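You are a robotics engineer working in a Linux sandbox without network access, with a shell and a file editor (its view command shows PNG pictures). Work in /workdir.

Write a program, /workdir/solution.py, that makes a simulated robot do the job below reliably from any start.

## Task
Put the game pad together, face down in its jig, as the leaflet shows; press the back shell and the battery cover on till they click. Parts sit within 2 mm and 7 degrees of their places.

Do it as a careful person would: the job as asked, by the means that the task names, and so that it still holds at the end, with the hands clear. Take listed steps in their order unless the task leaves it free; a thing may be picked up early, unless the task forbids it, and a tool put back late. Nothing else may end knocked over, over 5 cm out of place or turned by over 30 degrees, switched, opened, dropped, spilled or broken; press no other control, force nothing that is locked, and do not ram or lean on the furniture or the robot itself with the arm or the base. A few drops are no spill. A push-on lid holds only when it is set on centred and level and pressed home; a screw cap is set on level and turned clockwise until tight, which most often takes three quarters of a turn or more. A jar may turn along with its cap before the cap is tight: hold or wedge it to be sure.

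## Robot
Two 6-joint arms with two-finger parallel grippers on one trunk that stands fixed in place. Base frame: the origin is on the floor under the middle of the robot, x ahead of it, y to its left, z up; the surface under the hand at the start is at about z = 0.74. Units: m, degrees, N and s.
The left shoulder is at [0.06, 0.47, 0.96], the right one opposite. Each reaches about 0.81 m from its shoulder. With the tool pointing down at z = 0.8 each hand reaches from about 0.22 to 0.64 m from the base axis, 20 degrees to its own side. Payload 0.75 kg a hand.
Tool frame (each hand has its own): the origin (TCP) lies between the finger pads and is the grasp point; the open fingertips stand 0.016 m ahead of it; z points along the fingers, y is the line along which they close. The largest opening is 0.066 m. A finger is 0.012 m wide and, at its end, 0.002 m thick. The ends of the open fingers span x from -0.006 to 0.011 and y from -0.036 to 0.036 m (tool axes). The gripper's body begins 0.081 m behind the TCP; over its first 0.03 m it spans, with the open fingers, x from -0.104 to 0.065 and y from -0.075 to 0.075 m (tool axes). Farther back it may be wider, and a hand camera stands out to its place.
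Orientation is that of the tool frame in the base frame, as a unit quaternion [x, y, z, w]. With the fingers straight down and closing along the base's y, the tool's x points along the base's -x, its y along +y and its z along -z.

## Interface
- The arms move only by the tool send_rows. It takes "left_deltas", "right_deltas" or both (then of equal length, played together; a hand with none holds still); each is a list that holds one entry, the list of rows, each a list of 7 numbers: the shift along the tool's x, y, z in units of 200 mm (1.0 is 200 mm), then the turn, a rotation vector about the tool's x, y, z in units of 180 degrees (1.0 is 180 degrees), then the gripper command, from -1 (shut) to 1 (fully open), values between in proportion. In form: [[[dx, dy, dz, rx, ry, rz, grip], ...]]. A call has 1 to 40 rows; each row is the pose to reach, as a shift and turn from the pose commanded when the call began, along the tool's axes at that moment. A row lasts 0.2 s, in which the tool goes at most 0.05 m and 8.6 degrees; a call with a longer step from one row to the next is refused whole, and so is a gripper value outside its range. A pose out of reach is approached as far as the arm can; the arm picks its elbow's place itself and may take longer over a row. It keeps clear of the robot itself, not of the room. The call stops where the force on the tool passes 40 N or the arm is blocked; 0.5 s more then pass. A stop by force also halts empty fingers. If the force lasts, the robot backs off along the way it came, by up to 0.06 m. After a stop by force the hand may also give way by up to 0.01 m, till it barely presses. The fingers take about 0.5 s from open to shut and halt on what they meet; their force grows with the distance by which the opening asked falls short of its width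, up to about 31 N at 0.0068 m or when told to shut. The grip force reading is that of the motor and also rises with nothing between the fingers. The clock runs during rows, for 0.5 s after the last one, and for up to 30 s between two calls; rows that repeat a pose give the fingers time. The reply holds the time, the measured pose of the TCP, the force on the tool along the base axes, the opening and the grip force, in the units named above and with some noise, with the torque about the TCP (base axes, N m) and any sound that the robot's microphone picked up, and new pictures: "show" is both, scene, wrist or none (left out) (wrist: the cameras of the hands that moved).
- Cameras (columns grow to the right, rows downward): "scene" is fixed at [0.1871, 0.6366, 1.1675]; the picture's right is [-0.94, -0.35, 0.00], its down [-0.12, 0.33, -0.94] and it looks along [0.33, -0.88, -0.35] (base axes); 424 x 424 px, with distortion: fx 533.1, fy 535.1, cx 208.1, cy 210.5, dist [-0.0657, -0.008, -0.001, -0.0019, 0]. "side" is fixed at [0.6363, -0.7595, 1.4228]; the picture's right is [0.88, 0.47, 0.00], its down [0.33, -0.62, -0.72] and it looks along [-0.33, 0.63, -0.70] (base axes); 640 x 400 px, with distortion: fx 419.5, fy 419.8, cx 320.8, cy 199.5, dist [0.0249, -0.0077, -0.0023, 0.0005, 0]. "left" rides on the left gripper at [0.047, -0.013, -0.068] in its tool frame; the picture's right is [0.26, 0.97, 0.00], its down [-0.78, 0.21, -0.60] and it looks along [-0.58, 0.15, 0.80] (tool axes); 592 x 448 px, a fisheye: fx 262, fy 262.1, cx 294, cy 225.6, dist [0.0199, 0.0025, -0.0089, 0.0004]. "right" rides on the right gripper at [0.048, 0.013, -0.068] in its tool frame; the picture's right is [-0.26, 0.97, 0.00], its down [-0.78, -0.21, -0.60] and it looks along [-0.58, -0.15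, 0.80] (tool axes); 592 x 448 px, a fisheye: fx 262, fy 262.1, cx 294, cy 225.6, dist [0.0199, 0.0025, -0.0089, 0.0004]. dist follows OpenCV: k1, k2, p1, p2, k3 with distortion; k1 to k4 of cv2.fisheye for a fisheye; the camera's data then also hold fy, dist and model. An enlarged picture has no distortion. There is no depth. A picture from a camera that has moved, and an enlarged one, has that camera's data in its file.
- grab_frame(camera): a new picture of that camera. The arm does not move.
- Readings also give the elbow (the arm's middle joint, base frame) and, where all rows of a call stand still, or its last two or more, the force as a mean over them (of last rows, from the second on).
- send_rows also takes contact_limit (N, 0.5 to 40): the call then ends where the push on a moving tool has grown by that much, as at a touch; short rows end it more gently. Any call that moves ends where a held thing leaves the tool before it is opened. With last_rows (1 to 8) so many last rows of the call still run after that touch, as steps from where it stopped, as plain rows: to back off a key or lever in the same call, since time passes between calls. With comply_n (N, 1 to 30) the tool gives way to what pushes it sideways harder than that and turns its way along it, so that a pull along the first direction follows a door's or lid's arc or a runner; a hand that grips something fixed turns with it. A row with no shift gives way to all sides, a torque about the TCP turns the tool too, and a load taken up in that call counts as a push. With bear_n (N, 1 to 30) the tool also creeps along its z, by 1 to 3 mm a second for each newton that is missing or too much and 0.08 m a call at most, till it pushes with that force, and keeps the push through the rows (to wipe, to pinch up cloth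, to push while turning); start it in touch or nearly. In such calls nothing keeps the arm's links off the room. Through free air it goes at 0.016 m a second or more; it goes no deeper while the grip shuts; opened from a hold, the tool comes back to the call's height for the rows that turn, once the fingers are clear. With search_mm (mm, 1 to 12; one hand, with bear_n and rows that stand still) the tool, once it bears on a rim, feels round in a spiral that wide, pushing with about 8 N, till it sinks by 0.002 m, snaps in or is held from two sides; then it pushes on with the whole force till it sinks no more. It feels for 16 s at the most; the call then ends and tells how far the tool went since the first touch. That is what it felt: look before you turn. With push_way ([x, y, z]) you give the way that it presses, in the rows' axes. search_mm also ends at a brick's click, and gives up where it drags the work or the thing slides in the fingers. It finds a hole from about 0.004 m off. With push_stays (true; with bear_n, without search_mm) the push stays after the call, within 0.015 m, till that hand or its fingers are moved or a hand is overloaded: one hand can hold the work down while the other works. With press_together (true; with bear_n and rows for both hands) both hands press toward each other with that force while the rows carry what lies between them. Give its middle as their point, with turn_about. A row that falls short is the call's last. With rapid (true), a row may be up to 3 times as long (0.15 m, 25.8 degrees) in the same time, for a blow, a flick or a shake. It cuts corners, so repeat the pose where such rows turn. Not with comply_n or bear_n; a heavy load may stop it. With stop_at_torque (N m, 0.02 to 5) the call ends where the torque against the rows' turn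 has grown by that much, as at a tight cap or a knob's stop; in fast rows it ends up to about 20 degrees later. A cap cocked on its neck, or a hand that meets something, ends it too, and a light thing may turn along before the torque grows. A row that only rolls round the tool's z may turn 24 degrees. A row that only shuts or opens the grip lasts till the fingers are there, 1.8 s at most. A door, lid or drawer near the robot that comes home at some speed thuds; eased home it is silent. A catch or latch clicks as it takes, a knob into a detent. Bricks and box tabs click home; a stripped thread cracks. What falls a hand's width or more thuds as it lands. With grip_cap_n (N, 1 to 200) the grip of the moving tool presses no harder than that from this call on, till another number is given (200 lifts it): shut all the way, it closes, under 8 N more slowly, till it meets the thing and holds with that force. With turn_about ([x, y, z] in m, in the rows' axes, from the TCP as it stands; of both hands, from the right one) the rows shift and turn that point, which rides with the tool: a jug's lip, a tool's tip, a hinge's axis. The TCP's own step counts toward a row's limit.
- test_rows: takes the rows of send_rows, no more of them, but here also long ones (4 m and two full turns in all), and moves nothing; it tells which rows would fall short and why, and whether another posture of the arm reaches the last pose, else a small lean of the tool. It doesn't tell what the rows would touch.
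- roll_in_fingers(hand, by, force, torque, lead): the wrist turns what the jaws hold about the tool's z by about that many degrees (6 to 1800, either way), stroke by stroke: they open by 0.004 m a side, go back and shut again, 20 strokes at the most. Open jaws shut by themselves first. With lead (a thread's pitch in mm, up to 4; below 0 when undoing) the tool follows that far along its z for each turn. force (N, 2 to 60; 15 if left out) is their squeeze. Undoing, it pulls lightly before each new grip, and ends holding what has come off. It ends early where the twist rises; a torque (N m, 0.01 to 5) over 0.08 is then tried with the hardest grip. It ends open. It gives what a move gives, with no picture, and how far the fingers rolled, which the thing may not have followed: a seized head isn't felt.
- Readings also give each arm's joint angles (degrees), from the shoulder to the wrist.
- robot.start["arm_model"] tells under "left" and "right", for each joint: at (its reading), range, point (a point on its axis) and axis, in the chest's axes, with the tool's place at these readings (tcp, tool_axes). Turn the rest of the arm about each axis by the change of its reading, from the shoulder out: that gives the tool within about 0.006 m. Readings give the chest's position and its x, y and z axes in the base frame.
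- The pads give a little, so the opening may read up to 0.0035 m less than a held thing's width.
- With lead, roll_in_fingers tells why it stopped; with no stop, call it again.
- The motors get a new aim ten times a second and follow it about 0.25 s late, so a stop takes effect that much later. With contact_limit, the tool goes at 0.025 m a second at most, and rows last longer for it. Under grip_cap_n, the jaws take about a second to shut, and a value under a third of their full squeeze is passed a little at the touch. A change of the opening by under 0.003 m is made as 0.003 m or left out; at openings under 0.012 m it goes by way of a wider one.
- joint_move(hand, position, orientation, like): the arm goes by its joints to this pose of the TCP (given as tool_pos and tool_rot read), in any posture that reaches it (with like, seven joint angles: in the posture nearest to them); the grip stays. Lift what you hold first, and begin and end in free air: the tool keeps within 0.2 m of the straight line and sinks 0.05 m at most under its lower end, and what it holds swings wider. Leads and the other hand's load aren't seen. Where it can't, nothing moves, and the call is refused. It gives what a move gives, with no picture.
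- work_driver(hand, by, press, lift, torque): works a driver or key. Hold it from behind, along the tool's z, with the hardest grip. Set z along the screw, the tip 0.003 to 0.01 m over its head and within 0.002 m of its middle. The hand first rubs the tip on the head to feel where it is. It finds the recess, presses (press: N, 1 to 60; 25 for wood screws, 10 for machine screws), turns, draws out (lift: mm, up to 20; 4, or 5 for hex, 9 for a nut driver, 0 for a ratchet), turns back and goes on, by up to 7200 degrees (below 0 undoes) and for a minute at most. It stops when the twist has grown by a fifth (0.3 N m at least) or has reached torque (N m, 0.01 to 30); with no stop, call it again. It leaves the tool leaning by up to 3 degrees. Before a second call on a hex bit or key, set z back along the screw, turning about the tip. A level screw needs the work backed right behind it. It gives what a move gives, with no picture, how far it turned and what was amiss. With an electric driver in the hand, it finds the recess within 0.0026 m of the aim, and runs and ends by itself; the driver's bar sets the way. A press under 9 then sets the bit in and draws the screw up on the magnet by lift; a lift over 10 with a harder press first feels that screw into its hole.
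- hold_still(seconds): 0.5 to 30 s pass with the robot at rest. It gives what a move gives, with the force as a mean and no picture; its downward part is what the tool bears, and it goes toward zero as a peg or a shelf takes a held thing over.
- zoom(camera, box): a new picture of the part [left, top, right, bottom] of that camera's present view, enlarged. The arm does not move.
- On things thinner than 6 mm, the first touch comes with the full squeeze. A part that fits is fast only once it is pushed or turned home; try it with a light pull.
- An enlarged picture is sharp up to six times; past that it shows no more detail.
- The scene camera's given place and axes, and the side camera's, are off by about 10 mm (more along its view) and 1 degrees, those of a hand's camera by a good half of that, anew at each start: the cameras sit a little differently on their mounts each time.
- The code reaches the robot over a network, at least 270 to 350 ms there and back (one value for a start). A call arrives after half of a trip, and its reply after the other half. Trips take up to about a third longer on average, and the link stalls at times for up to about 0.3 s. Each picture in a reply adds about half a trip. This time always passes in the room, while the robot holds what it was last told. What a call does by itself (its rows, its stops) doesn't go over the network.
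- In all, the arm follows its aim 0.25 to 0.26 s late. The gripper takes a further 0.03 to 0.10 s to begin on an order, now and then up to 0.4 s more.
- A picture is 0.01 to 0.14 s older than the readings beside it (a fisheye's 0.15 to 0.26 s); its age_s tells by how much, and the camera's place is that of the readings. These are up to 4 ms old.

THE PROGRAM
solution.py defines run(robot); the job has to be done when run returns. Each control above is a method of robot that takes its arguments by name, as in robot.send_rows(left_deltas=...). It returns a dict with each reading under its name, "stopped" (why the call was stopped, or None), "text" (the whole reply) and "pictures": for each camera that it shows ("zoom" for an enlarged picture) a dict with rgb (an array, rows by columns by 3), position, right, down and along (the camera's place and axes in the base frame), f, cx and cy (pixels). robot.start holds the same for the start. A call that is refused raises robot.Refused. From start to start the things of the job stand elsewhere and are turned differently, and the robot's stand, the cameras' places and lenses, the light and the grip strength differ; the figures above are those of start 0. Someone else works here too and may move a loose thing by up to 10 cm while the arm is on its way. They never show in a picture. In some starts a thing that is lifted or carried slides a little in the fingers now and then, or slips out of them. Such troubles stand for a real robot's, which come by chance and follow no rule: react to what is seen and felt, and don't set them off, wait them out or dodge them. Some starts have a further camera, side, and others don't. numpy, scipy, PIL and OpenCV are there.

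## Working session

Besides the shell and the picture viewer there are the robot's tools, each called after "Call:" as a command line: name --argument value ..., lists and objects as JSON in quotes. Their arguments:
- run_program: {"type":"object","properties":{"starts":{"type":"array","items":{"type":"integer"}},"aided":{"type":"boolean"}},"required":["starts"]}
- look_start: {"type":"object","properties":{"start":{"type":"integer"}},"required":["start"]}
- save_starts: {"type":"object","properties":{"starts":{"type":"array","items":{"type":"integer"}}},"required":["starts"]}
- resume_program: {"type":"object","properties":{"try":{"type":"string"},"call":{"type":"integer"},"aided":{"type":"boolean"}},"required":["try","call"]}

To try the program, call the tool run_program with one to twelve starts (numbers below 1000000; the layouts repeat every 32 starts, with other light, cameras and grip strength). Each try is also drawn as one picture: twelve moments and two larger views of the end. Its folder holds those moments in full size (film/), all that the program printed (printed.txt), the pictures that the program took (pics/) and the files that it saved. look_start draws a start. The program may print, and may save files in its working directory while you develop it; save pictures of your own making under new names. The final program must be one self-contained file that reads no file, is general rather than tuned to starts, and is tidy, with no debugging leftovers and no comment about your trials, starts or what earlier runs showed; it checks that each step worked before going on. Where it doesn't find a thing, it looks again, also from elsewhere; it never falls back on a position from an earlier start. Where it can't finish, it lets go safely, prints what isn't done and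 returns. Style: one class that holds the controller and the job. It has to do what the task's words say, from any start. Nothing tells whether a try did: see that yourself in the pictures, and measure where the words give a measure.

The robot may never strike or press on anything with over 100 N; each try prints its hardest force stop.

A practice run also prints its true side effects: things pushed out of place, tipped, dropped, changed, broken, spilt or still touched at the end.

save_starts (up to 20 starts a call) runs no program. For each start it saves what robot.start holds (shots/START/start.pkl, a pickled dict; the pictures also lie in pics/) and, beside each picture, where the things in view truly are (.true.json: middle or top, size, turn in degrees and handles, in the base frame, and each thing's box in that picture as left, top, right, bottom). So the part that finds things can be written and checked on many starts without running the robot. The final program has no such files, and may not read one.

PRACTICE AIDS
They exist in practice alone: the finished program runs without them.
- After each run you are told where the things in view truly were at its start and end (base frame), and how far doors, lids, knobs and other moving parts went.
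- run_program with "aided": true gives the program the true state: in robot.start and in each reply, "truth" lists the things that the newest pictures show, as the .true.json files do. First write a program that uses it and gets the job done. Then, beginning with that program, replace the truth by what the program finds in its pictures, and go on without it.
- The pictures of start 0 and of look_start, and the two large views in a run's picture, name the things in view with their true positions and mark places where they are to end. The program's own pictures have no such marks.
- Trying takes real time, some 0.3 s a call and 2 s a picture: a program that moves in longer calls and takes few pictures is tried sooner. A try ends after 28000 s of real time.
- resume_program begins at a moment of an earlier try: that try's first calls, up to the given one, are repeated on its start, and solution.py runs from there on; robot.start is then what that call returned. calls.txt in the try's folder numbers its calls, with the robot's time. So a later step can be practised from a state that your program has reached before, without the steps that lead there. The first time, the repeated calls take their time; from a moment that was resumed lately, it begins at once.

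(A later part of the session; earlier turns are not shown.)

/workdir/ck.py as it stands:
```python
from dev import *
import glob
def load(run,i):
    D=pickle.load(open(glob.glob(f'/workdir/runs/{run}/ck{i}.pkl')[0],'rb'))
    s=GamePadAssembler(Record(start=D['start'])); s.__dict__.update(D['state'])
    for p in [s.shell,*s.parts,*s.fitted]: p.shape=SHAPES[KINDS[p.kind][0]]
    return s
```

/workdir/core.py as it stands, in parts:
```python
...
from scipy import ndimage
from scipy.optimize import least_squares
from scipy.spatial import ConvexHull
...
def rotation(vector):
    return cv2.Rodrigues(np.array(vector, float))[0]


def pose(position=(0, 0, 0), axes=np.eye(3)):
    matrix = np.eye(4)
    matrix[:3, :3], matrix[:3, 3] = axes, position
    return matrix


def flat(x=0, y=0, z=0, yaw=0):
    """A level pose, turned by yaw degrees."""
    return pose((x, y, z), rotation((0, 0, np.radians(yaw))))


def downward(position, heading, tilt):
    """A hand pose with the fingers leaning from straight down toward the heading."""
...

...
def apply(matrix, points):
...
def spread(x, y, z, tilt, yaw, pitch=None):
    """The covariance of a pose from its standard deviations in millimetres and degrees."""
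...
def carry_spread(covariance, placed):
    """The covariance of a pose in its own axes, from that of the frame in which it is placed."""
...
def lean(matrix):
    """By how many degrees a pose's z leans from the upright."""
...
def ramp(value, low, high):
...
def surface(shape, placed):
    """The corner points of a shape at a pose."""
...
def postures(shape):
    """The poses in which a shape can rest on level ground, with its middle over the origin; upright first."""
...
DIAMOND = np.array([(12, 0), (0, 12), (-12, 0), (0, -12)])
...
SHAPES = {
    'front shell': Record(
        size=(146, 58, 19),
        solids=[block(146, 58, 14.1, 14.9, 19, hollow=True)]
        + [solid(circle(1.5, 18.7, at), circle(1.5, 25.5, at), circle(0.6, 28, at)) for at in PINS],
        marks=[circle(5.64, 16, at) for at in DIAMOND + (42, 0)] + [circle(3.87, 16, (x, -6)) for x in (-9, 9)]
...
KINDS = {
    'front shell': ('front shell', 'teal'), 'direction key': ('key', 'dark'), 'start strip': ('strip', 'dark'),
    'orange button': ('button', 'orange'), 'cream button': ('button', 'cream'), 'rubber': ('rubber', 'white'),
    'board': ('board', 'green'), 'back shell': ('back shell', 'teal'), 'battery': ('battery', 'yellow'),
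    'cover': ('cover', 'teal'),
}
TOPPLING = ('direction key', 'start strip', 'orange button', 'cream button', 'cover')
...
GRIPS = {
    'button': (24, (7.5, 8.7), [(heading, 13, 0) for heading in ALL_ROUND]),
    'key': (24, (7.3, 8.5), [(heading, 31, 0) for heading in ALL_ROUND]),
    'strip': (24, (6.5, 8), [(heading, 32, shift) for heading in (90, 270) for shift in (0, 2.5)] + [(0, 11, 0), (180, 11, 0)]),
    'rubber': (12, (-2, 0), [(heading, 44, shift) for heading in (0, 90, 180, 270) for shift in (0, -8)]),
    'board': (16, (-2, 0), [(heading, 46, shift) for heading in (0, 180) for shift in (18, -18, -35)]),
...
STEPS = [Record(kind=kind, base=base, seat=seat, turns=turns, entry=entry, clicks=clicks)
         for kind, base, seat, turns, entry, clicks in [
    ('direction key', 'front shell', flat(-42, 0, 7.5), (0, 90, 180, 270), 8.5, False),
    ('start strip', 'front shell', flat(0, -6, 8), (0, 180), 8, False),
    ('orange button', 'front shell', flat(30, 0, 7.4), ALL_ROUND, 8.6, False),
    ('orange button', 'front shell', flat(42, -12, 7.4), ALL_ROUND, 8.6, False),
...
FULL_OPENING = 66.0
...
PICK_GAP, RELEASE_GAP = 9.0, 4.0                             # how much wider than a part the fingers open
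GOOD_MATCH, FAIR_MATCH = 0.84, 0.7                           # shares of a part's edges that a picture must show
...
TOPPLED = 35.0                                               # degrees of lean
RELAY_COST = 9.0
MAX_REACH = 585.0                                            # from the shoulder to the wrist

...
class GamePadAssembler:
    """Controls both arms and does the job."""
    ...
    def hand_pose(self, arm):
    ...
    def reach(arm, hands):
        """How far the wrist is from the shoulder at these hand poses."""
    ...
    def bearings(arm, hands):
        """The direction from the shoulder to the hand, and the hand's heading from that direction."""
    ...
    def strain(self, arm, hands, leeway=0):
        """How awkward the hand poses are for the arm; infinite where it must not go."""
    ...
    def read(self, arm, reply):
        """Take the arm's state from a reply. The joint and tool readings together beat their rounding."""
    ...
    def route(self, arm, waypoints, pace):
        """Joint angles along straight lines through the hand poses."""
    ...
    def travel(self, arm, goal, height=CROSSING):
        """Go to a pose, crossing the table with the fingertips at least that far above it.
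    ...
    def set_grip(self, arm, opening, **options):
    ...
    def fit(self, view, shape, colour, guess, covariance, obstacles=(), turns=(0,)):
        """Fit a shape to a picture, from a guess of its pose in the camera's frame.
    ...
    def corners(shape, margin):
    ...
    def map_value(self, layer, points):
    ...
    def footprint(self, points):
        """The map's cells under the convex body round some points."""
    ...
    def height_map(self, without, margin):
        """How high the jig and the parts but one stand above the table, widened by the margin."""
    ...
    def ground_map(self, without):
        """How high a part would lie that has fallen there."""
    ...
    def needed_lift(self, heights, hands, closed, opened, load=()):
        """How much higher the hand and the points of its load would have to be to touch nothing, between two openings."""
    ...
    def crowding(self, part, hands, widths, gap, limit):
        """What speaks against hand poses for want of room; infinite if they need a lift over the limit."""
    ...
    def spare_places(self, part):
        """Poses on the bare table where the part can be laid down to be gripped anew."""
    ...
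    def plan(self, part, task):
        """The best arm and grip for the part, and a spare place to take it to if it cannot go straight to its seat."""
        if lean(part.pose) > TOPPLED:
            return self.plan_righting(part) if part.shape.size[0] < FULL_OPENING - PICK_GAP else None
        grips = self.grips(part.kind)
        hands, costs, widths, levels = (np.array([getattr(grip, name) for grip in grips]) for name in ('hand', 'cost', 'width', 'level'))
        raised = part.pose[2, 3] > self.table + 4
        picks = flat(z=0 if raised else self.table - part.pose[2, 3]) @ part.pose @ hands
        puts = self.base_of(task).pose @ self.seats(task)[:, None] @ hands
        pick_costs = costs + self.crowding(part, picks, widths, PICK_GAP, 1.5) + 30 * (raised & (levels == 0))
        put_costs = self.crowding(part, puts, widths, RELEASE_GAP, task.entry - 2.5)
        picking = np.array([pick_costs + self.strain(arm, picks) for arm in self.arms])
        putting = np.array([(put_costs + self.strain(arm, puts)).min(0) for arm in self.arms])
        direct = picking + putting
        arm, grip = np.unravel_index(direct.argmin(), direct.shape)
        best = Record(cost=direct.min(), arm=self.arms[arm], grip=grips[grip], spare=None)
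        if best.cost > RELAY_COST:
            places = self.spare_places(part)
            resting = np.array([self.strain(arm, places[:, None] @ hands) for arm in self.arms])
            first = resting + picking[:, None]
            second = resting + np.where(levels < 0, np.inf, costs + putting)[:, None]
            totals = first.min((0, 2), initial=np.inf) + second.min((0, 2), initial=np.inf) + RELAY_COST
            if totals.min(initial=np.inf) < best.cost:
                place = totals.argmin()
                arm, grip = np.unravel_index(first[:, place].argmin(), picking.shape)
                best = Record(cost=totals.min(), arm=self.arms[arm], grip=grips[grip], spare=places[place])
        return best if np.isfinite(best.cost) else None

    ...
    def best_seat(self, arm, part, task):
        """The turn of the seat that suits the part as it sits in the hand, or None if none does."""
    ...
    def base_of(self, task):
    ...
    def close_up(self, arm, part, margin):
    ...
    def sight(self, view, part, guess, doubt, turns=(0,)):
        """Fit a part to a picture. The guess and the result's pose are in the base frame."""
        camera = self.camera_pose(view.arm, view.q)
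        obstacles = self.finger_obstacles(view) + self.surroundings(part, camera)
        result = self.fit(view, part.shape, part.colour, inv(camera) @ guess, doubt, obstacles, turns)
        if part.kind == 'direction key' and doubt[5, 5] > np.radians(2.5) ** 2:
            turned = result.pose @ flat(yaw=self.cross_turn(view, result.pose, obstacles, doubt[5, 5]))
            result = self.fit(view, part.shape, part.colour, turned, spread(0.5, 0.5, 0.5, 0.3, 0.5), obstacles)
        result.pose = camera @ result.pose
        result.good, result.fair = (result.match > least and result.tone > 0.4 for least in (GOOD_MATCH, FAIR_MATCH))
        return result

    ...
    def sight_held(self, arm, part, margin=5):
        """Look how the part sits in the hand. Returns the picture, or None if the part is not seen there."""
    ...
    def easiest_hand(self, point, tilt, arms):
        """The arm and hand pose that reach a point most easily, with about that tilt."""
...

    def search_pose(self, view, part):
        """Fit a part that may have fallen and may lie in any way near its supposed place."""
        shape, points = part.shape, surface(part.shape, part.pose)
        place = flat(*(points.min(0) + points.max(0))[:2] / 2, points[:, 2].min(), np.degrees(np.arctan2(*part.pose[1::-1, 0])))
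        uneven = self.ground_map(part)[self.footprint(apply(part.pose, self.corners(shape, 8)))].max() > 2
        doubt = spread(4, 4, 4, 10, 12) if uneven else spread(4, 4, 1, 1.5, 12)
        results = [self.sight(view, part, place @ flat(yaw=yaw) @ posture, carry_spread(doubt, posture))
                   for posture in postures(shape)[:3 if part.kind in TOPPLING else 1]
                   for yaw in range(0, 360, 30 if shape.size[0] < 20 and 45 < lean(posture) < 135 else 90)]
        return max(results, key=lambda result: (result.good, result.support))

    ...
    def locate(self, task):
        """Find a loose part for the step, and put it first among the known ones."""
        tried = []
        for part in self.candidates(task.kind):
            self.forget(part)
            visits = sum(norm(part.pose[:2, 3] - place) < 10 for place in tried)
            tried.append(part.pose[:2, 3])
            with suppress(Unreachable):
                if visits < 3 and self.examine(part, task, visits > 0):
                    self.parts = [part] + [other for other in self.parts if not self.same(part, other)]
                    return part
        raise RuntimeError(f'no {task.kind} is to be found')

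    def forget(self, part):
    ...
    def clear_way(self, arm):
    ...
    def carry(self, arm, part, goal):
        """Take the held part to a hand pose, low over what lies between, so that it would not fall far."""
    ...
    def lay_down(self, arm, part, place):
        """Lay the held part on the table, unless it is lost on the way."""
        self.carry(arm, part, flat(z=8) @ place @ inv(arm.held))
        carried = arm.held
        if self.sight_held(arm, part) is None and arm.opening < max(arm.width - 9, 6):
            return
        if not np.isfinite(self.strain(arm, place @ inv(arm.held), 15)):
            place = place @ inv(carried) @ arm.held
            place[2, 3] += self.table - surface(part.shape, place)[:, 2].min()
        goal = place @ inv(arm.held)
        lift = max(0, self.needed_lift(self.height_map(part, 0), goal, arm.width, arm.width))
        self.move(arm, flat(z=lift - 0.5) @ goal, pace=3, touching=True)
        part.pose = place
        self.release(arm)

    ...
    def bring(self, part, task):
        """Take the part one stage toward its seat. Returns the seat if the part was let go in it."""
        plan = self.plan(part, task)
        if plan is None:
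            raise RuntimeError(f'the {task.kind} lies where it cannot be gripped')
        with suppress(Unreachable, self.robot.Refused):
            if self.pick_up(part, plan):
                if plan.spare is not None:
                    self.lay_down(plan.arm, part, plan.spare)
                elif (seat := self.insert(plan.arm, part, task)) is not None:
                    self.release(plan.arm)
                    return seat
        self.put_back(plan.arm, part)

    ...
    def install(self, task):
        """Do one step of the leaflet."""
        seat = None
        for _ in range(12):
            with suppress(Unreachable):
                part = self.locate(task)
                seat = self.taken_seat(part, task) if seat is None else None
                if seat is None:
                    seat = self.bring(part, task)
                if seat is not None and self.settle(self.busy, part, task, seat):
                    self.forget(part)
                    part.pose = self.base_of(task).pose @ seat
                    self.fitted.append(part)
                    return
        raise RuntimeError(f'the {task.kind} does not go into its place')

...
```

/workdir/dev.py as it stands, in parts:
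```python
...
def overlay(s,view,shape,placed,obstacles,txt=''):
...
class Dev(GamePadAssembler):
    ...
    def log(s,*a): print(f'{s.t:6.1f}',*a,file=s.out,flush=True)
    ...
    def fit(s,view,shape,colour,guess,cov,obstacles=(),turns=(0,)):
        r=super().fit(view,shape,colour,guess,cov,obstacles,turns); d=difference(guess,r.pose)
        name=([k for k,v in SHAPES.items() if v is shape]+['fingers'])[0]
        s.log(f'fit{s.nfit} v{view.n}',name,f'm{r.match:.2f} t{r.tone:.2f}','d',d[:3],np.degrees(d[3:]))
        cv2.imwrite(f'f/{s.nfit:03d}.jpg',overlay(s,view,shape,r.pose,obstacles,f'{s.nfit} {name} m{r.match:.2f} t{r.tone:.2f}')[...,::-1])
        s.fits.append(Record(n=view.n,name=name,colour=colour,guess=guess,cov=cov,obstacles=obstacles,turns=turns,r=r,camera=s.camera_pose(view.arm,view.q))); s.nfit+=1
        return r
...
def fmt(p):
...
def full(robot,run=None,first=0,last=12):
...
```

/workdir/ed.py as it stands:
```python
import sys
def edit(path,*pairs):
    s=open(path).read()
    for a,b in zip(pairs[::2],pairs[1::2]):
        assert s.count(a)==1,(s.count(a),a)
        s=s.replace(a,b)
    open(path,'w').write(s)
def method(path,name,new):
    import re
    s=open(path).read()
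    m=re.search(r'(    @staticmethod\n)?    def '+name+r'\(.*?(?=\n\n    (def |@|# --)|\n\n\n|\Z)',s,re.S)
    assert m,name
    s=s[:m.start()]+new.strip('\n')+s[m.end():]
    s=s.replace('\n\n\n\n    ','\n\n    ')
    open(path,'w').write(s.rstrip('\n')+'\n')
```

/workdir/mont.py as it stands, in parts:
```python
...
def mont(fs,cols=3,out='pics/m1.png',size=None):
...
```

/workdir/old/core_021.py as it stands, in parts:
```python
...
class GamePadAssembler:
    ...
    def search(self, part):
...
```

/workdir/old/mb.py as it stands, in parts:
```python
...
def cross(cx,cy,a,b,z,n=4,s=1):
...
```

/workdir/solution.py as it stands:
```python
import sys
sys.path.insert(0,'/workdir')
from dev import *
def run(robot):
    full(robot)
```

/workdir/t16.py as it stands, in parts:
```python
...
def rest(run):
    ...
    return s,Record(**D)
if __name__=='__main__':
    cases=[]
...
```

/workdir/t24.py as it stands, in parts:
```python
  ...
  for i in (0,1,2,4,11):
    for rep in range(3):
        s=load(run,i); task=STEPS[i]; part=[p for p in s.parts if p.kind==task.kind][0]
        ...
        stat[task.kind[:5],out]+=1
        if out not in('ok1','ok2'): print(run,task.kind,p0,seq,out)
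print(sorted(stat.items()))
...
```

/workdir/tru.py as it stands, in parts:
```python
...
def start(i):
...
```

```bash
cd /workdir && cat > t25.py <<'E'
from ck import *
s=load('035_start3',2); arm=s.arms[1]; print(np.degrees(arm.limits).round().tolist(), arm.shoulder)
for tilt in (45,35,-25,-35):
    print('tilt',tilt,'  radius 250..700')
    for turn in (0,30,60,90,120):
        row=[]
        for r in range(250,750,50):
            h=downward((60+r*np.cos(.7),-470+r*np.sin(.7),747),40+turn,tilt); c=float(s.strain(arm,h))
            try:
                arm.q=np.radians([10,20,60,0,70,0]); e=s.easiest_hand(h[:3,3]+(0,0,70),10,[arm])[1]; q=np.degrees(s.route(arm,[e,h],35)[-1]); t=f'{q[3]:4.0f},{q[4]:3.0f}'
            except Unreachable: t='   --   '
            row.append(f'{c:4.0f}:{t}')
        print(f'{turn:4d}',' '.join(row))
E
python t25.py
```

```text
[[-175.0, 175.0], [-104.0, 70.0], [2.0, 178.0], [-115.0, 115.0], [0.0, 126.0], [-175.0, 175.0]] [  60.  -470.1  960. ]
tilt 45   radius 250..700
   0  inf:   --     inf:   --     inf:   --     inf:   --     inf:   --     inf:   --     inf:   --     inf:   --     inf:  -4,  5    4:  -2, 15
  30  inf:   --     inf:   --     inf:   --     inf:   --     inf: 111, 32  inf: 102, 29  inf:  89, 28  inf:  74, 28    1:  59, 31    8:  43, 38
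  60    2:  76, 46    2:  76, 47    2:  74, 47    1:  71, 48    1:  67, 49    1:  63, 50    1:  58, 53    2:  52, 57  inf:   --     inf:   --   
  90    1:  46, 56    1:  46, 59    1:  46, 62    1:  45, 66    1:  44, 70    1:  43, 75    8:  42, 83  inf:   --     inf:   --     inf:   --   
 120    2:  27, 67    2:  27, 72    2:  28, 78    2:  28, 85    4:  29, 92  inf:   --     inf:   --     inf:   --     inf:   --     inf:   --   
tilt 35   radius 250..700
   0  inf:   --     inf:   --     inf:   --     inf:   --     inf:   --     inf:   --     inf:  -3,  6    2:  -2, 14    0:  -2, 23    8:  -2, 35
  30  inf:   --     inf:   --     inf: 112, 26  inf: 101, 23  inf:  86, 22  inf:  70, 23    1:  55, 25    0:  42, 30    2:  32, 38  inf:   --   
  60    2:  75, 37    2:  71, 37    1:  66, 38    1:  60, 40    1:  55, 42    1:  49, 46    1:  44, 50    3:  39, 57  inf:   --     inf:   --   
  90    1:  44, 47    1:  43, 50    1:  41, 54    1:  39, 58    1:  37, 63    1:  35, 69    6:  33, 77  inf:   --     inf:   --     inf:   --   
 120    2:  25, 57    2:  25, 63    2:  25, 68    2:  24, 74    2:  24, 82    9:  24, 92  inf:   --     inf:   --     inf:   --     inf:   --   
tilt -25   radius 250..700
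   0    0:  -2, 56    0:  -2, 63    0:  -2, 70    0:  -2, 78    1:  -2, 87  inf:  -2,103  inf:   --     inf:   --     inf:   --     inf:   --   
  30    0: -13, 54    0: -13, 60    0: -12, 67    0: -12, 74    0: -12, 83   10: -12, 96  inf:   --     inf:   --     inf:   --     inf:   --   
  60    1: -26, 48    1: -25, 53    1: -24, 59    1: -23, 65    1: -22, 72    3: -21, 81  inf:   --     inf:   --     inf:   --     inf:   --   
  90    1: -42, 38    1: -39, 42    1: -37, 46    1: -34, 51    1: -32, 57    1: -30, 63    5: -28, 72  inf:   --     inf:   --     inf:   --   
 120    4: -69, 28    3: -62, 29    2: -54, 32    2: -48, 35    2: -42, 39    2: -37, 44    2: -33, 50    6:   --     inf:   --     inf:   --   
tilt -35   radius 250..700
   0    0:  -2, 68    0:  -2, 75    0:  -2, 83    0:  -2, 92  inf:  -2,104  inf:   --     inf:   --     inf:   --     inf:   --     inf:   --   
  30    0: -14, 65    0: -14, 72    0: -15, 79    0: -15, 87    5: -15, 98  inf:   --     inf:   --     inf:   --     inf:   --     inf:   --   
  60    1: -28, 58    1: -28, 63    1: -28, 69    1: -27, 75    1: -27, 83    8: -27, 93  inf:   --     inf:   --     inf:   --     inf:   --   
  90    1: -47, 47    1: -46, 50    1: -44, 54    1: -42, 58    1: -40, 63    1: -39, 69    6: -37, 77  inf:   --     inf:   --     inf:   --   
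 120    4: -78, 37    3: -74, 38    3: -69, 38    2: -64, 40    2: -59, 42    2: -53, 46    2: -48, 50    5:   --     inf:   --     inf:   --   
```

```bash
cd /workdir && python - <<'E'
from ed import *
method('core.py','plan_righting','''
    def toppled_grips(self, part):
        """The ways to hold a part that is not upright: hand poses, widths and what speaks against each."""
        shape, heights = part.shape, self.height_map(part, 1)
        round_part = shape.size[0] == shape.size[1]
        axis = np.cross(part.pose[:3, 2], (0, 0, 1)) if round_part else part.pose[:3, 0]
        centre, grips = apply(part.pose, np.array([0, 0, 0.65 * shape.size[2]])), []
        for turn in range(0, 360, 30):
            heading = np.degrees(np.arctan2(axis[1], axis[0])) + turn
            hands = np.array([downward(centre, heading, tilt) @ flat(z=2) for tilt in RIGHTING_TILTS])
            width = round(np.ptp(surface(shape, part.pose) @ hands[0, :3, 1]))
            lifts = (self.needed_lift(heights, hands, width, width + PICK_GAP) + 1).clip(0)
            askew = turn % 90 > 0 and not (round_part and lean(part.pose) > 160)
            grips += [(flat(z=lift) @ hand, width, lift + 70 * askew)
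                      for hand, lift in zip(hands, lifts) if lift < 7 and width < FULL_OPENING - PICK_GAP]
        return grips

    def plan_righting(self, part):
        """A plan to turn a toppled part upright and to lay it down so.

        The wrist swings farthest sideways. Where it cannot right the part at once, it lays it on
        its side with its top pointing that way.
        """
        grips = self.toppled_grips(part)
        if not grips:
            return None
        picks, widths, costs = map(np.array, zip(*grips))
        pick_costs = costs + self.crowding(part, picks, widths, PICK_GAP, 1.5)
        spots = np.unique(self.spare_places(part)[:, :3, 3], axis=0)[::4] + (0, 0, 7)
        puts = np.array([downward((0, 0, 0), heading, tilt) for heading in range(-150, 180, 30) for tilt in RIGHTING_TILTS])
        puts = np.concatenate([pose(spot) @ puts for spot in spots])
        put_costs = self.crowding(part, puts, widths.max(), RELEASE_GAP, 0) + norm((puts - part.pose)[:, :2, 3], axis=1) / 200
        tops = np.einsum('pij,kj->pki', puts[:, :3, :3], (inv(picks) @ part.pose)[:, :3, 2])
        leans, facing = np.degrees(np.arccos(tops[..., 2].clip(-1, 1))), np.arctan2(tops[..., 1], tops[..., 0])
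        settled = np.select([leans < 15, leans < 115], [0, 80], 180)
        plans = []
        for arm in self.arms:
            distance = norm(puts[:, :2, 3] - arm.shoulder[:2], axis=1)[:, None]
            awkward = 15 * np.cos(facing - self.bearings(arm, puts)[0][:, None]) ** 2 + 15 * ramp(distance, 450, 600)
            totals = ((settled + np.abs(leans - settled)) / 2 + awkward * (settled > 0)
                      + pick_costs + self.strain(arm, picks) + (put_costs + self.strain(arm, puts))[:, None])
            put, pick = np.unravel_index(totals.argmin(), totals.shape)
            grip = Record(hand=inv(part.pose) @ picks[pick], width=widths[pick], level=None, force=GRIPS[KINDS[part.kind][0]][0])
            place = puts[put] @ inv(grip.hand)
            place[2, 3] += self.table - surface(part.shape, place)[:, 2].min()
            plans.append(Record(cost=totals.min(), arm=arm, grip=grip, spare=place))
        best = min(plans, key=lambda plan: plan.cost)
        return best if np.isfinite(best.cost) else None
''')
edit('core.py',"RELAY_COST = 9.0\n","RIGHTING_TILTS = range(-35, 50, 10)\nRELAY_COST = 9.0\n",
"""        if self.sight_held(arm, part) is None and arm.opening < max(arm.width - 9, 6):""","""        if self.sight_held(arm, part) is None and arm.opening < 6:""",
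"return self.plan_righting(part) if part.shape.size[0] < FULL_OPENING - PICK_GAP else None","return self.plan_righting(part)")
E
sed -i "s/for rep in range(3)/for rep in range(2)/; s/if out not in('ok1','ok2')/if out not in('ok1','ok2','ok3')/" t24.py; time python t24.py 0
```

```text
035_start3 cream button [578.4 -68.9 745.4 y142.1 t79.8] ['80'] none
035_start33 orange button [622.2 -63.1 752.7 y-33.6 t180.0] ['180'] none
035_start40 orange button [575.1 7.4 746.2 y-30.8 t79.8] ['80'] none
035_start40 cover [586.7 -8.5 753.1 y85.7 t180.0] ['180'] none
035_start70 orange button [526.8 11.9 751.6 y66.1 t180.0] ['180'] none
[(('cover', 'none'), 1), (('cover', 'ok2'), 10), (('cover', 'ok3'), 1), (('cream', 'none'), 1), (('cream', 'ok1'), 6), (('cream', 'ok2'), 5), (('direc', 'ok1'), 5), (('direc', 'ok2'), 7), (('orang', 'none'), 3), (('orang', 'ok1'), 2), (('orang', 'ok2'), 7), (('start', 'ok1'), 3), (('start', 'ok2'), 9)]
{'button': [0, 80, 180], 'key': [0, 75, 180], 'strip': [0, 76, 180], 'cover': [0, 90, 180], 'battery': [0, 90, 180]}
real	1m34.800s
user	1m32.070s
sys	0m2.801s
```

```bash
cd /workdir && cat > t26.py <<'E'
from ck import *
for run,i,xy,yaw,k in [('035_start3',4,(578.4,-68.9),142.1,1),('035_start33',2,(622.2,-63.1),-33.6,2),('035_start40',2,(575.1,7.4),-30.8,1),('035_start40',11,(586.7,-8.5),85.7,2),('035_start70',2,(526.8,11.9),66.1,2)]:
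    s=load(run,i); task=STEPS[i]; part=[p for p in s.parts if p.kind==task.kind][0]
    q=flat(yaw=yaw)@postures(part.shape)[k]; q[:2,3]=xy; q[2,3]+=s.table; part.pose=q
    g=s.toppled_grips(part); print(run,fmt(inv(s.shell.pose)@q),len(g))
    if not g: continue
    picks,w,c=map(np.array,zip(*g)); cr=s.crowding(part,picks,w,PICK_GAP,1.5); st=np.min([s.strain(a,picks) for a in s.arms],0)
    print('  crowd ok',np.isfinite(cr).sum(),'strain ok',np.isfinite(st).sum(),'both',np.isfinite(cr+st).sum(),'min reach',min(s.reach(a,picks).min() for a in s.arms).round())
    H=s.height_map(part,1)
    for t in (15,25,35,45):
        a=min(s.arms,key=lambda a:norm(a.shoulder[:2]-xy)); az=np.degrees(s.bearings(a,q)[0])
        hs=np.array([downward(apply(q,np.array([0,0,7.5])),az+d,t)@flat(z=2) for d in (-60,-30,0,30,60)])
        print('  ',t,s.needed_lift(H,hs,13,22).round(1),s.strain(a,hs).round())
E
python t26.py
```

```text
035_start3 [-28.5 53.1 4.9 y-128.0 t79.8] 28
  crowd ok 28 strain ok 0 both 0 min reach 589.0
   15 [ 5.5  0.9  9.1 11.9 11.9] [inf inf inf inf inf]
   25 [ 6.8  2.7 10.1 12.6 12.6] [inf  7.  4.  7. inf]
   35 [ 8.2  4.6 11.  13.1 13.1] [inf  2.  0.  2. inf]
   45 [ 9.6  6.7 11.9 13.6 13.6] [inf  1. inf  1. inf]
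035_start33 [-39.2 52.2 11.6 y56.7 tnan] 55
  crowd ok 55 strain ok 0 both 0 min reach 588.0
   15 [ 3.  -0.9  7.6 11.3  7.6] [inf inf inf inf inf]
   25 [ 4.8 -0.2  9.  12.3  9. ] [inf inf inf inf inf]
   35 [ 6.8  1.1 10.4 13.2 10.4] [inf inf  7. inf inf]
   45 [ 8.9  4.4 11.8 11.8 11.8] [inf  7.  3.  7. inf]
035_start40 [-8.2 50.0 4.9 y59.6 t79.8] 84
  crowd ok 84 strain ok 0 both 0 min reach 587.0
   15 [ 1.9  5.5  0.9 -3.  -3. ] [inf inf inf inf inf]
   25 [ 0.3  6.8  2.7 -2.3 -2.3] [inf inf inf inf inf]
   35 [ 0.9  8.2  8.2 -1.   4.6] [inf inf  6. inf inf]
   45 [2.2 9.6 9.6 2.2 6.7] [inf  6.  3.  6. inf]
035_start40 [7.7 61.7 11.9 y176.1 t180.0] 15
  crowd ok 15 strain ok 0 both 0 min reach 640.0
   15 [-1.2 -1.2 -0.5 -0.5 -1.2] [inf inf inf inf inf]
   25 [ 3.4 -0.5  3.4  3.4 -0.5] [inf inf inf inf inf]
   35 [8.  8.  8.  8.  0.1] [inf inf  9. inf inf]
   45 [15.6 15.6 15.6 13.3  0.5] [inf  8.  4.  8. inf]
035_start70 [-18.2 51.0 11.6 y156.7 t180.0] 44
  crowd ok 44 strain ok 0 both 0 min reach 601.0
   15 [ 8.3 11.3  7.6 -0.9  3. ] [inf inf inf inf inf]
   25 [ 7.3 12.3  9.   4.8  4.8] [inf  8.  5.  8. inf]
   35 [ 6.8 13.2 10.9  9.2  6.8] [inf  3.  0.  3. inf]
   45 [ 8.9 14.  13.  12.5  8.9] [inf  1. inf  1. inf]/workdir/dev.py:53: RuntimeWarning: invalid value encountered in arccos
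  return f'[{p[0,3]:.1f} {p[1,3]:.1f} {p[2,3]:.1f} y{np.degrees(np.arctan2(p[1,0],p[0,0])):.1f} t{np.degrees(np.arccos(min(1,p[2,2]))):.1f}]'
```

```bash
cd /workdir && python - <<'E'
from ed import *
method('core.py','search_pose','''
    def resting_place(self, ground, shape, place):
        """The pose in which a shape would lie on the ground under a level place: on the lowest plane that clears it."""
        points = apply(place, np.mgrid[-0.5:0.5:15j, -0.5:0.5:9j, 0:1].reshape(3, -1).T * shape.size)
        offsets = np.c_[points[:, :2] - place[:2, 3], np.ones(len(points))]
        rise_x, rise_y, height = linprog((0, 0, 1), -offsets, -self.map_value(ground, points), bounds=(None, None)).x
        slope = rotation(np.arctan([rise_y, -rise_x, 0]).clip(-0.5, 0.5))
        return pose((*place[:2, 3], self.table + height), slope @ place[:3, :3])

    def search_pose(self, view, part):
        """Fit a part that may have fallen and may lie in any way near its supposed place."""
        shape, points, ground = part.shape, surface(part.shape, part.pose), self.ground_map(part)
        middle = flat(*(points.min(0) + points.max(0))[:2] / 2, 0, np.degrees(np.arctan2(*part.pose[1::-1, 0])))
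        uneven = ground[self.footprint(apply(part.pose, self.corners(shape, 8)))].max() > 2
        doubt, results = spread(4, 4, 4, 10, 12) if uneven else spread(4, 4, 1, 1.5, 12), []
        for shift in [(0, 0), *DIAMOND * (0.25 + shape.size[1] / 45)]:
            place = self.resting_place(ground, shape, middle @ flat(*shift))
            results += [self.sight(view, part, place @ flat(yaw=yaw) @ posture, carry_spread(doubt, posture))
                        for posture in postures(shape)[:3 if part.kind in TOPPLING else 1]
                        for yaw in range(0, 360, 30 if shape.size[0] < 20 and 45 < lean(posture) < 135 else 90)]
            best = max(results, key=lambda result: (result.good, result.support))
            if best.good or not uneven:
                break
        return best
''')
edit('core.py',"from scipy.optimize import least_squares","from scipy.optimize import least_squares, linprog")
E
cat > t27.py <<'E'
from t16 import *
import re
def replay(run,lo=0):
    s,D=rest(run); log=open(f'runs/{run}/log.txt').read().split('\n'); step=0; first={}
    for k,f in enumerate(D.fits): first.setdefault(f.n,k)
    for j,l in enumerate(log):
        if '=====' in l: step=int(l.split()[2])
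        if 'SEARCH_POSE False' in l:
            k=int(re.search(r'fit(\d+)',log[j-1]).group(1)); f=D.fits[first[D.fits[k].n]]
            yield step,f,D.views[f.n],l
if __name__=='__main__':
  from ck import load
  ims=[]
  for run in sys.argv[1:]:
    n=0
    for step,f,v,l in replay(run):
        s=load(run,step); task=STEPS[step]; v.arm=s.arms[v.arm.name=='right']; v.rgb=v.lens['rgb'].astype(np.float32)
        part=Record(kind=task.kind,shape=SHAPES[KINDS[task.kind][0]],colour=KINDS[task.kind][1],pose=f.camera@f.guess)
        s.parts=[p for p in s.parts if p.kind!=task.kind]
        t=time.time(); r=s.search_pose(v,part); old=l.split()[-2]
        if float(old)>0.55 or r.match>0.7:
            print(run[4:],step,'old',old,'new',r.good,f'm{r.match:.2f} t{r.tone:.2f}',fmt(inv(s.shell.pose)@r.pose),f'{time.time()-t:.0f}s')
            if len(ims)<24 and (r.good or r.match>.75): ims.append(overlay(s,v,part.shape,inv(f.camera)@r.pose,[],f'{run[9:]} {step} m{r.match:.2f} t{r.tone:.2f}'))
            n+=1
            if n>=7: break
  mont(ims,6,size=260)
E
time python t27.py 034_start46 034_start10 034_start11 034_start12 034_start13 034_start3 034_start39 035_start70
```

```text
Still running in the background as job /tmp/bash_jobs.1000/13ab0544c1a1 (pid 9237).
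```

View /workdir/pics/m1.png

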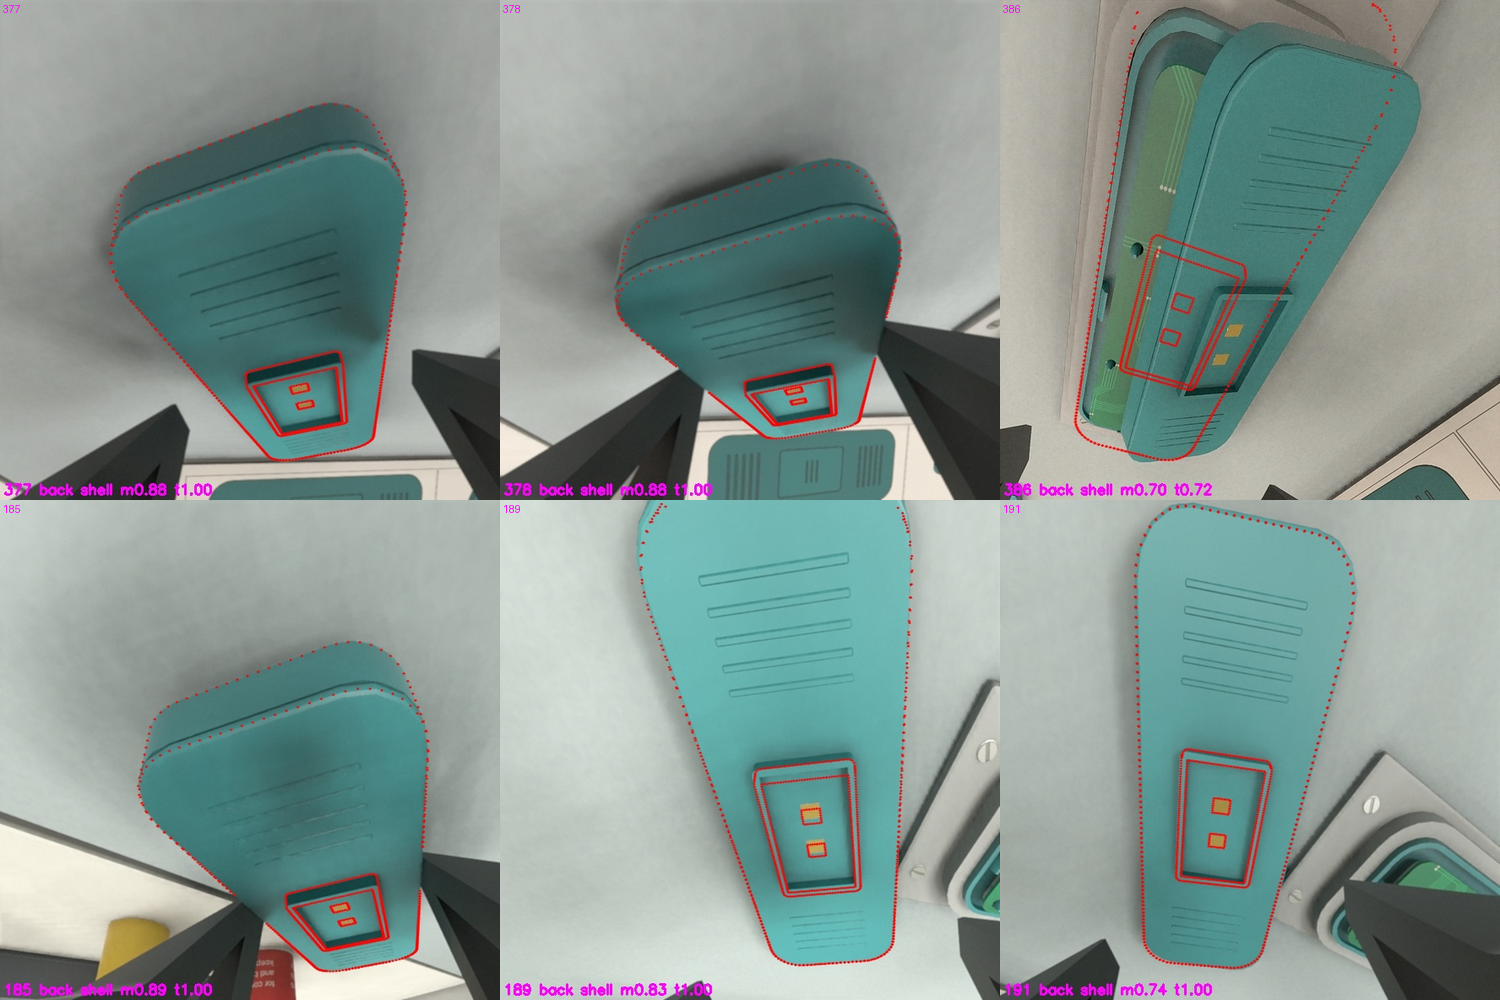

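```bash
cat /tmp/bash_jobs.1000/13ab0544c1a1/stdout /tmp/bash_jobs.1000/13ab0544c1a1/stderr | cut -c1-130
```

```text
start46 0 old 0.61 new False m0.62 t0.00 [-341.0 27.5 13.4 y-65.4 t74.7] 6s
start46 9 old 0.7 new False m0.68 t0.71 [-11.5 19.3 23.7 y-177.6 t7.4] 12s
start46 9 old 0.73 new False m0.79 t1.00 [-4.7 18.9 20.8 y-177.0 t23.5] 9s
start46 9 old 0.69 new False m0.72 t0.49 [23.6 33.1 21.0 y-131.5 t17.8] 13s
start46 9 old 0.72 new True m0.87 t1.00 [-5.3 18.5 19.9 y2.9 t24.1] 8s
start46 9 old 0.64 new False m0.67 t0.61 [-19.3 -3.8 26.1 y-18.2 t4.4] 11s
start46 9 old 0.73 new False m0.73 t0.59 [-17.5 -13.3 21.7 y2.3 t3.7] 9s
start10 2 old 0.73 new False m0.72 t0.99 [-2.1 40.5 12.5 y9.8 t110.5] 13s
start10 4 old 0.61 new False m0.62 t0.00 [273.0 -82.9 4.8 y135.3 t79.6] 2s
start10 4 old 0.67 new False m0.79 t0.95 [277.1 -52.4 5.8 y-123.8 t81.1] 2s
start10 4 old 0.66 new True m0.96 t1.00 [149.9 129.6 -0.0 y42.3 t0.7] 4s
start10 4 old 0.82 new True m0.99 t1.00 [277.6 -52.8 5.7 y-124.0 t80.8] 3s
start10 4 old 0.78 new True m0.96 t1.00 [164.9 -133.7 5.8 y-147.1 t80.9] 3s
start10 4 old 0.7 new True m0.96 t1.00 [149.9 129.5 0.0 y-90.3 t0.6] 6s
start11 2 old 0.76 new False m0.83 t1.00 [-0.1 60.7 11.5 y131.8 t179.1] 4s
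start11 2 old 0.75 new False m0.83 t1.00 [0.1 60.5 11.9 y-44.0 t179.0] 4s
start11 2 old 0.72 new True m0.85 t1.00 [-0.1 60.8 12.0 y-42.8 t179.0] 3s
start11 2 old 0.76 new True m0.85 t1.00 [-0.1 60.6 11.8 y-43.5 t179.1] 4s
start11 2 old 0.75 new True m0.85 t1.00 [0.1 60.5 11.9 y46.8 t179.0] 4s
start11 2 old 0.73 new True m0.87 t1.00 [0.0 60.8 11.7 y-45.6 t179.1] 4s
start11 2 old 0.72 new True m0.84 t1.00 [-0.0 60.6 11.7 y138.2 t179.2] 3s
start12 0 old 0.56 new False m0.64 t0.70 [1.4 63.8 18.2 y20.3 t53.3] 63s
start12 0 old 0.67 new False m0.64 t0.25 [56.4 -46.0 25.5 y-11.9 t55.0] 67s
start12 4 old 0.8 new True m0.89 t0.76 [-7.9 10.4 22.0 y-5.1 t79.6] 6s
start12 4 old 0.72 new True m0.89 t0.85 [-8.0 10.3 22.2 y-5.3 t79.8] 4s
start12 4 old 0.81 new True m0.88 t0.78 [-8.1 10.4 22.0 y-5.3 t79.7] 7s
start12 4 old 0.69 new False m0.65 t0.01 [-157.7 -67.1 26.8 y-46.8 t178.9] 19s
start12 4 old 0.64 new False m0.67 t0.00 [-193.5 -66.2 14.2 y-49.2 t3.4] 20s
start13 2 old 0.8 new True m0.87 t1.00 [2.5 63.5 5.9 y-5.3 t79.8] 5s
start13 2 old 0.83 new True m0.89 t1.00 [2.1 63.6 6.2 y-5.4 t79.9] 4s
start3 2 old 0.63 new False m0.56 t0.00 [-126.5 56.0 11.8 y42.7 t179.4] 4s
start3 2 old 0.77 new False m0.61 t0.55 [-138.7 48.8 5.1 y-3.0 t78.9] 4s
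start3 2 old 0.59 new False m0.57 t0.00 [-131.1 49.5 11.8 y-164.8 t178.9] 3s
start3 2 old 0.71 new False m0.79 t0.00 [-220.7 0.4 19.5 y13.2 t63.2] 13s
start3 3 old 0.69 new False m0.72 t0.04 [-250.6 -16.4 17.1 y-104.7 t81.2] 11s
start3 3 old 0.65 new False m0.67 t0.00 [-252.0 5.3 17.5 y-74.1 t79.2] 10s
start3 3 old 0.53 new False m0.75 t0.00 [-170.7 -29.9 18.2 y-161.2 t129.3] 10s
start39 3 old 0.76 new True m0.84 t1.00 [37.8 153.6 5.2 y82.3 t79.8] 2s
start39 3 old 0.75 new True m0.88 t1.00 [37.9 153.3 5.4 y81.7 t80.0] 3s
start70 9 old 0.83 new False m0.72 t0.99 [142.1 -0.4 2.1 y-67.0 t5.6] 14s

real	9m47.525s
user	9m3.721s
sys	0m2.905s
```

View /workdir/pics/m1.png

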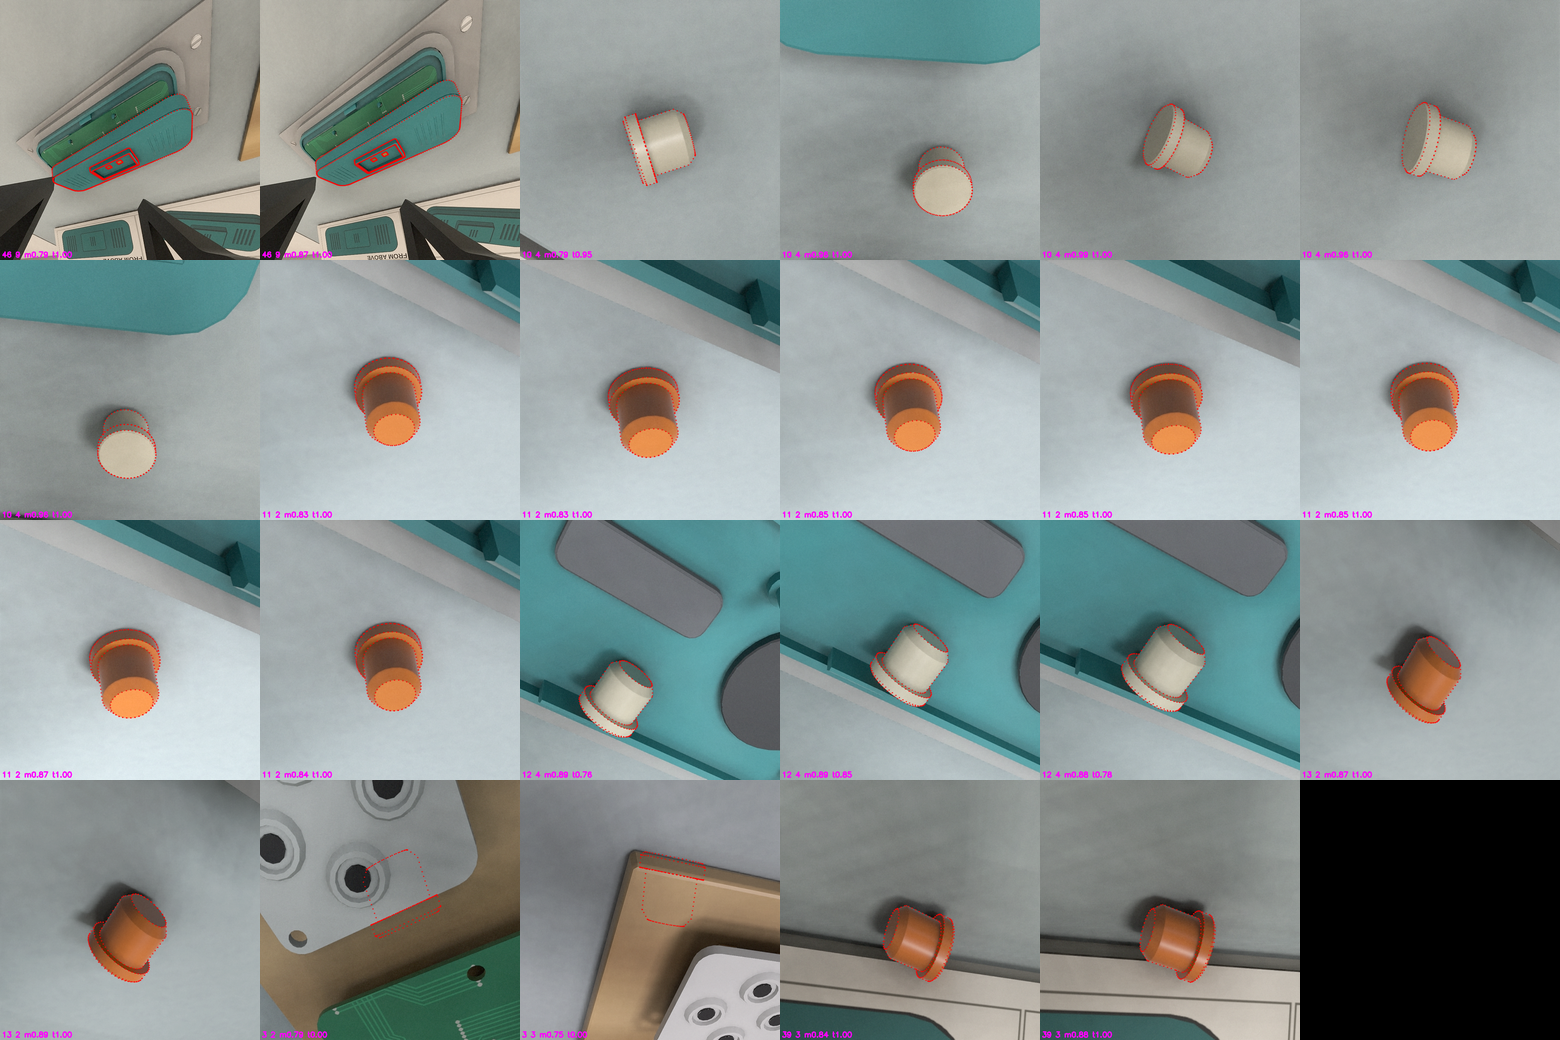

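```bash
cd /workdir && python - <<'E'
from ed import *
method('core.py','examine','''
    def look_closely(self, arm, hand, part):
        """Fit a part to a picture that is taken from above that hand pose."""
        self.clear_way(arm)
        arm.grip = FULL_OPENING
        lift = self.needed_lift(self.ground_map(part), hand, FULL_OPENING, FULL_OPENING) + 15
        self.travel(arm, flat(z=max(lift, 35 + part.shape.size[0] / 4)) @ hand)
        view = self.close_up(arm, part, 12)
        turns = {'rubber': (0, 90), 'board': (0, 180)}.get(part.kind, (0,))
        result = self.sight(view, part, part.pose, spread(4, 4, 1, 0.4, 45 if part.kind == 'direction key' else 6), turns)
        if not result.good or result.match < 0.95:
            other = self.search_pose(view, part)
            if (other.good, other.fair, other.support) > (result.good, result.fair, 1.1 * result.support + 4):
                result = other
        return result

    def examine(self, part, task, visits):
        """Go to a part that was seen from afar and find its exact pose. Returns whether it is there.

        A doubtful match calls for a look from another side. Each further look asks a little less.
        """
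        plan = self.plan(part, task) if lean(part.pose) < TOPPLED and not visits else None
        arm, hand = (plan.arm, part.pose @ plan.grip.hand) if plan else self.easiest_hand(part.pose[:3, 3], 10, self.arms)
        for looks in (visits, visits + 1):
            if not np.isfinite(self.strain(arm, hand)):
                break
            result = self.look_closely(arm, hand, part)
            taken = any(other.colour == part.colour and norm((other.pose - result.pose)[:3, 3]) < 5
                        for other in [self.shell, *self.fitted])
            if taken or not result.fair or surface(part.shape, result.pose)[:, 2].min() < self.table - 4:
                break
            part.pose = result.pose
            if result.match > max(GOOD_MATCH - 0.04 * looks, FAIR_MATCH + 0.09 * (not part.plausible)):
                return True
            arm, hand = self.easiest_hand(part.pose[:3, 3], 30 if lean(hand) > 160 else 0, self.arms)
        return False
''')
edit('core.py',"if visits < 3 and self.examine(part, task, visits > 0):","if visits < 3 and self.examine(part, task, visits):",
"            if best.good or not uneven:\n","            if best.good or not uneven or max(result.tone for result in results) < 0.3:\n",
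"key=lambda result: (result.good, result.support))\n            if best.good","key=lambda result: (result.good, result.fair, result.support))\n            if best.good",
"if part.kind == 'direction key' and doubt[5, 5] > np.radians(2.5) ** 2:","if part.kind == 'direction key' and doubt[5, 5] > np.radians(2.5) ** 2 and result.tone > 0.3:",
"""        if plan is None:
            raise RuntimeError(f'the {task.kind} lies where it cannot be gripped')
""","""        if plan is None:
            self.forget(part)
            return None
""",
"raise RuntimeError(f'the {task.kind} does not go into its place')","raise RuntimeError(f'the {task.kind} cannot be brought into its place')")
E
cat > sab.py <<'E'
import sys
sys.path.insert(0,'/workdir')
from dev import *
def run(robot):
    k=int(abs(robot.start['left_tool_pos'][1])*10000+abs(robot.start['right_tool_pos'][0])*10000)
    rng=np.random.default_rng(k+1)
    plan={}
    for i in rng.choice([0,1,2,3,4,5],3,replace=False).tolist()+rng.choice([6,7,8,10],1).tolist()+[9,11]:
        plan[i]=(rng.choice([rng.uniform(0.2,0.8),rng.uniform(0.8,1.0)]),rng.uniform(2,12))
    print({i:np.round(v,2).tolist() for i,v in sorted(plan.items())})
    slip(plan)
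    full(robot)
E
cat >> dev.py <<'E'

def slip(plan):
    """plan: {step: (share of the carry, extra opening)}; lets the part go while it is carried to the seat."""
    done=set()
    def insert(s,arm,part,task):
        i=len(s.fitted)
        if i in plan and i not in done:
            done.add(i); share,extra=plan[i]; seat=s.best_seat(arm,part,task)
            goal=flat(z=task.entry+7)@s.base_of(task).pose@seat@inv(arm.held)
            move=s.move
            def partial(arm,*w,**k):
                s.move=move; n=max(1,int(round((len(w)-3)*share))); move(arm,*w[:n])
                arm.grip=min(66,arm.width+extra); move(arm,*w[n:n+4],pace=10); s.set_grip(arm,0); s.log('TEXT dropped',part.kind,fmt(inv(s.shell.pose)@s.hand_pose(arm)@arm.held))
            s.move=partial; s.carry(arm,part,goal); del s.move
            part.pose=s.hand_pose(arm)@arm.held
            return None
        r=GamePadAssembler.insert(s,arm,part,task); s.log('INSERT',r is not None); return r
    Dev.insert=insert
E
cat > smoke.py <<'E'
"""runs the logic against a dummy that replays a checkpoint with canned pictures, to catch crashes"""
from t16 import *
from ck import load
S,D=rest('035_start70')
for i in (0,2,9):
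    s=load('035_start70',i); task=STEPS[i]
    f=[f for f in D.fits if f.name==KINDS[task.kind][0]][0]; v=D.views[f.n]; v.rgb=v.lens['rgb'].astype(np.float32)
    s.travel=lambda *a,**k:None; s.photograph=lambda *a:v
    part=[p for p in s.parts if p.kind==task.kind][0]
    print(s.examine(part,task,0),fmt(part.pose)); part.pose=flat(30,0,0)@part.pose; print(s.examine(part,task,1),fmt(part.pose))
E
python smoke.py && python -m pyflakes core.py; cp sab.py solution.py; rm -rf runs/028_* runs/029_*
```

```text
True [343.3 38.1 739.6 y-112.5 t0.1]
False [373.3 38.1 739.6 y-112.5 t0.1]
True [290.4 -107.7 740.1 y-44.4 t0.2]
False [320.4 -107.7 740.1 y-44.4 t0.2]
True [489.6 -282.7 739.5 y-28.3 t0.0]
False [519.6 -282.7 739.5 y-28.3 t0.0]
python3.13: No module named pyflakes
```

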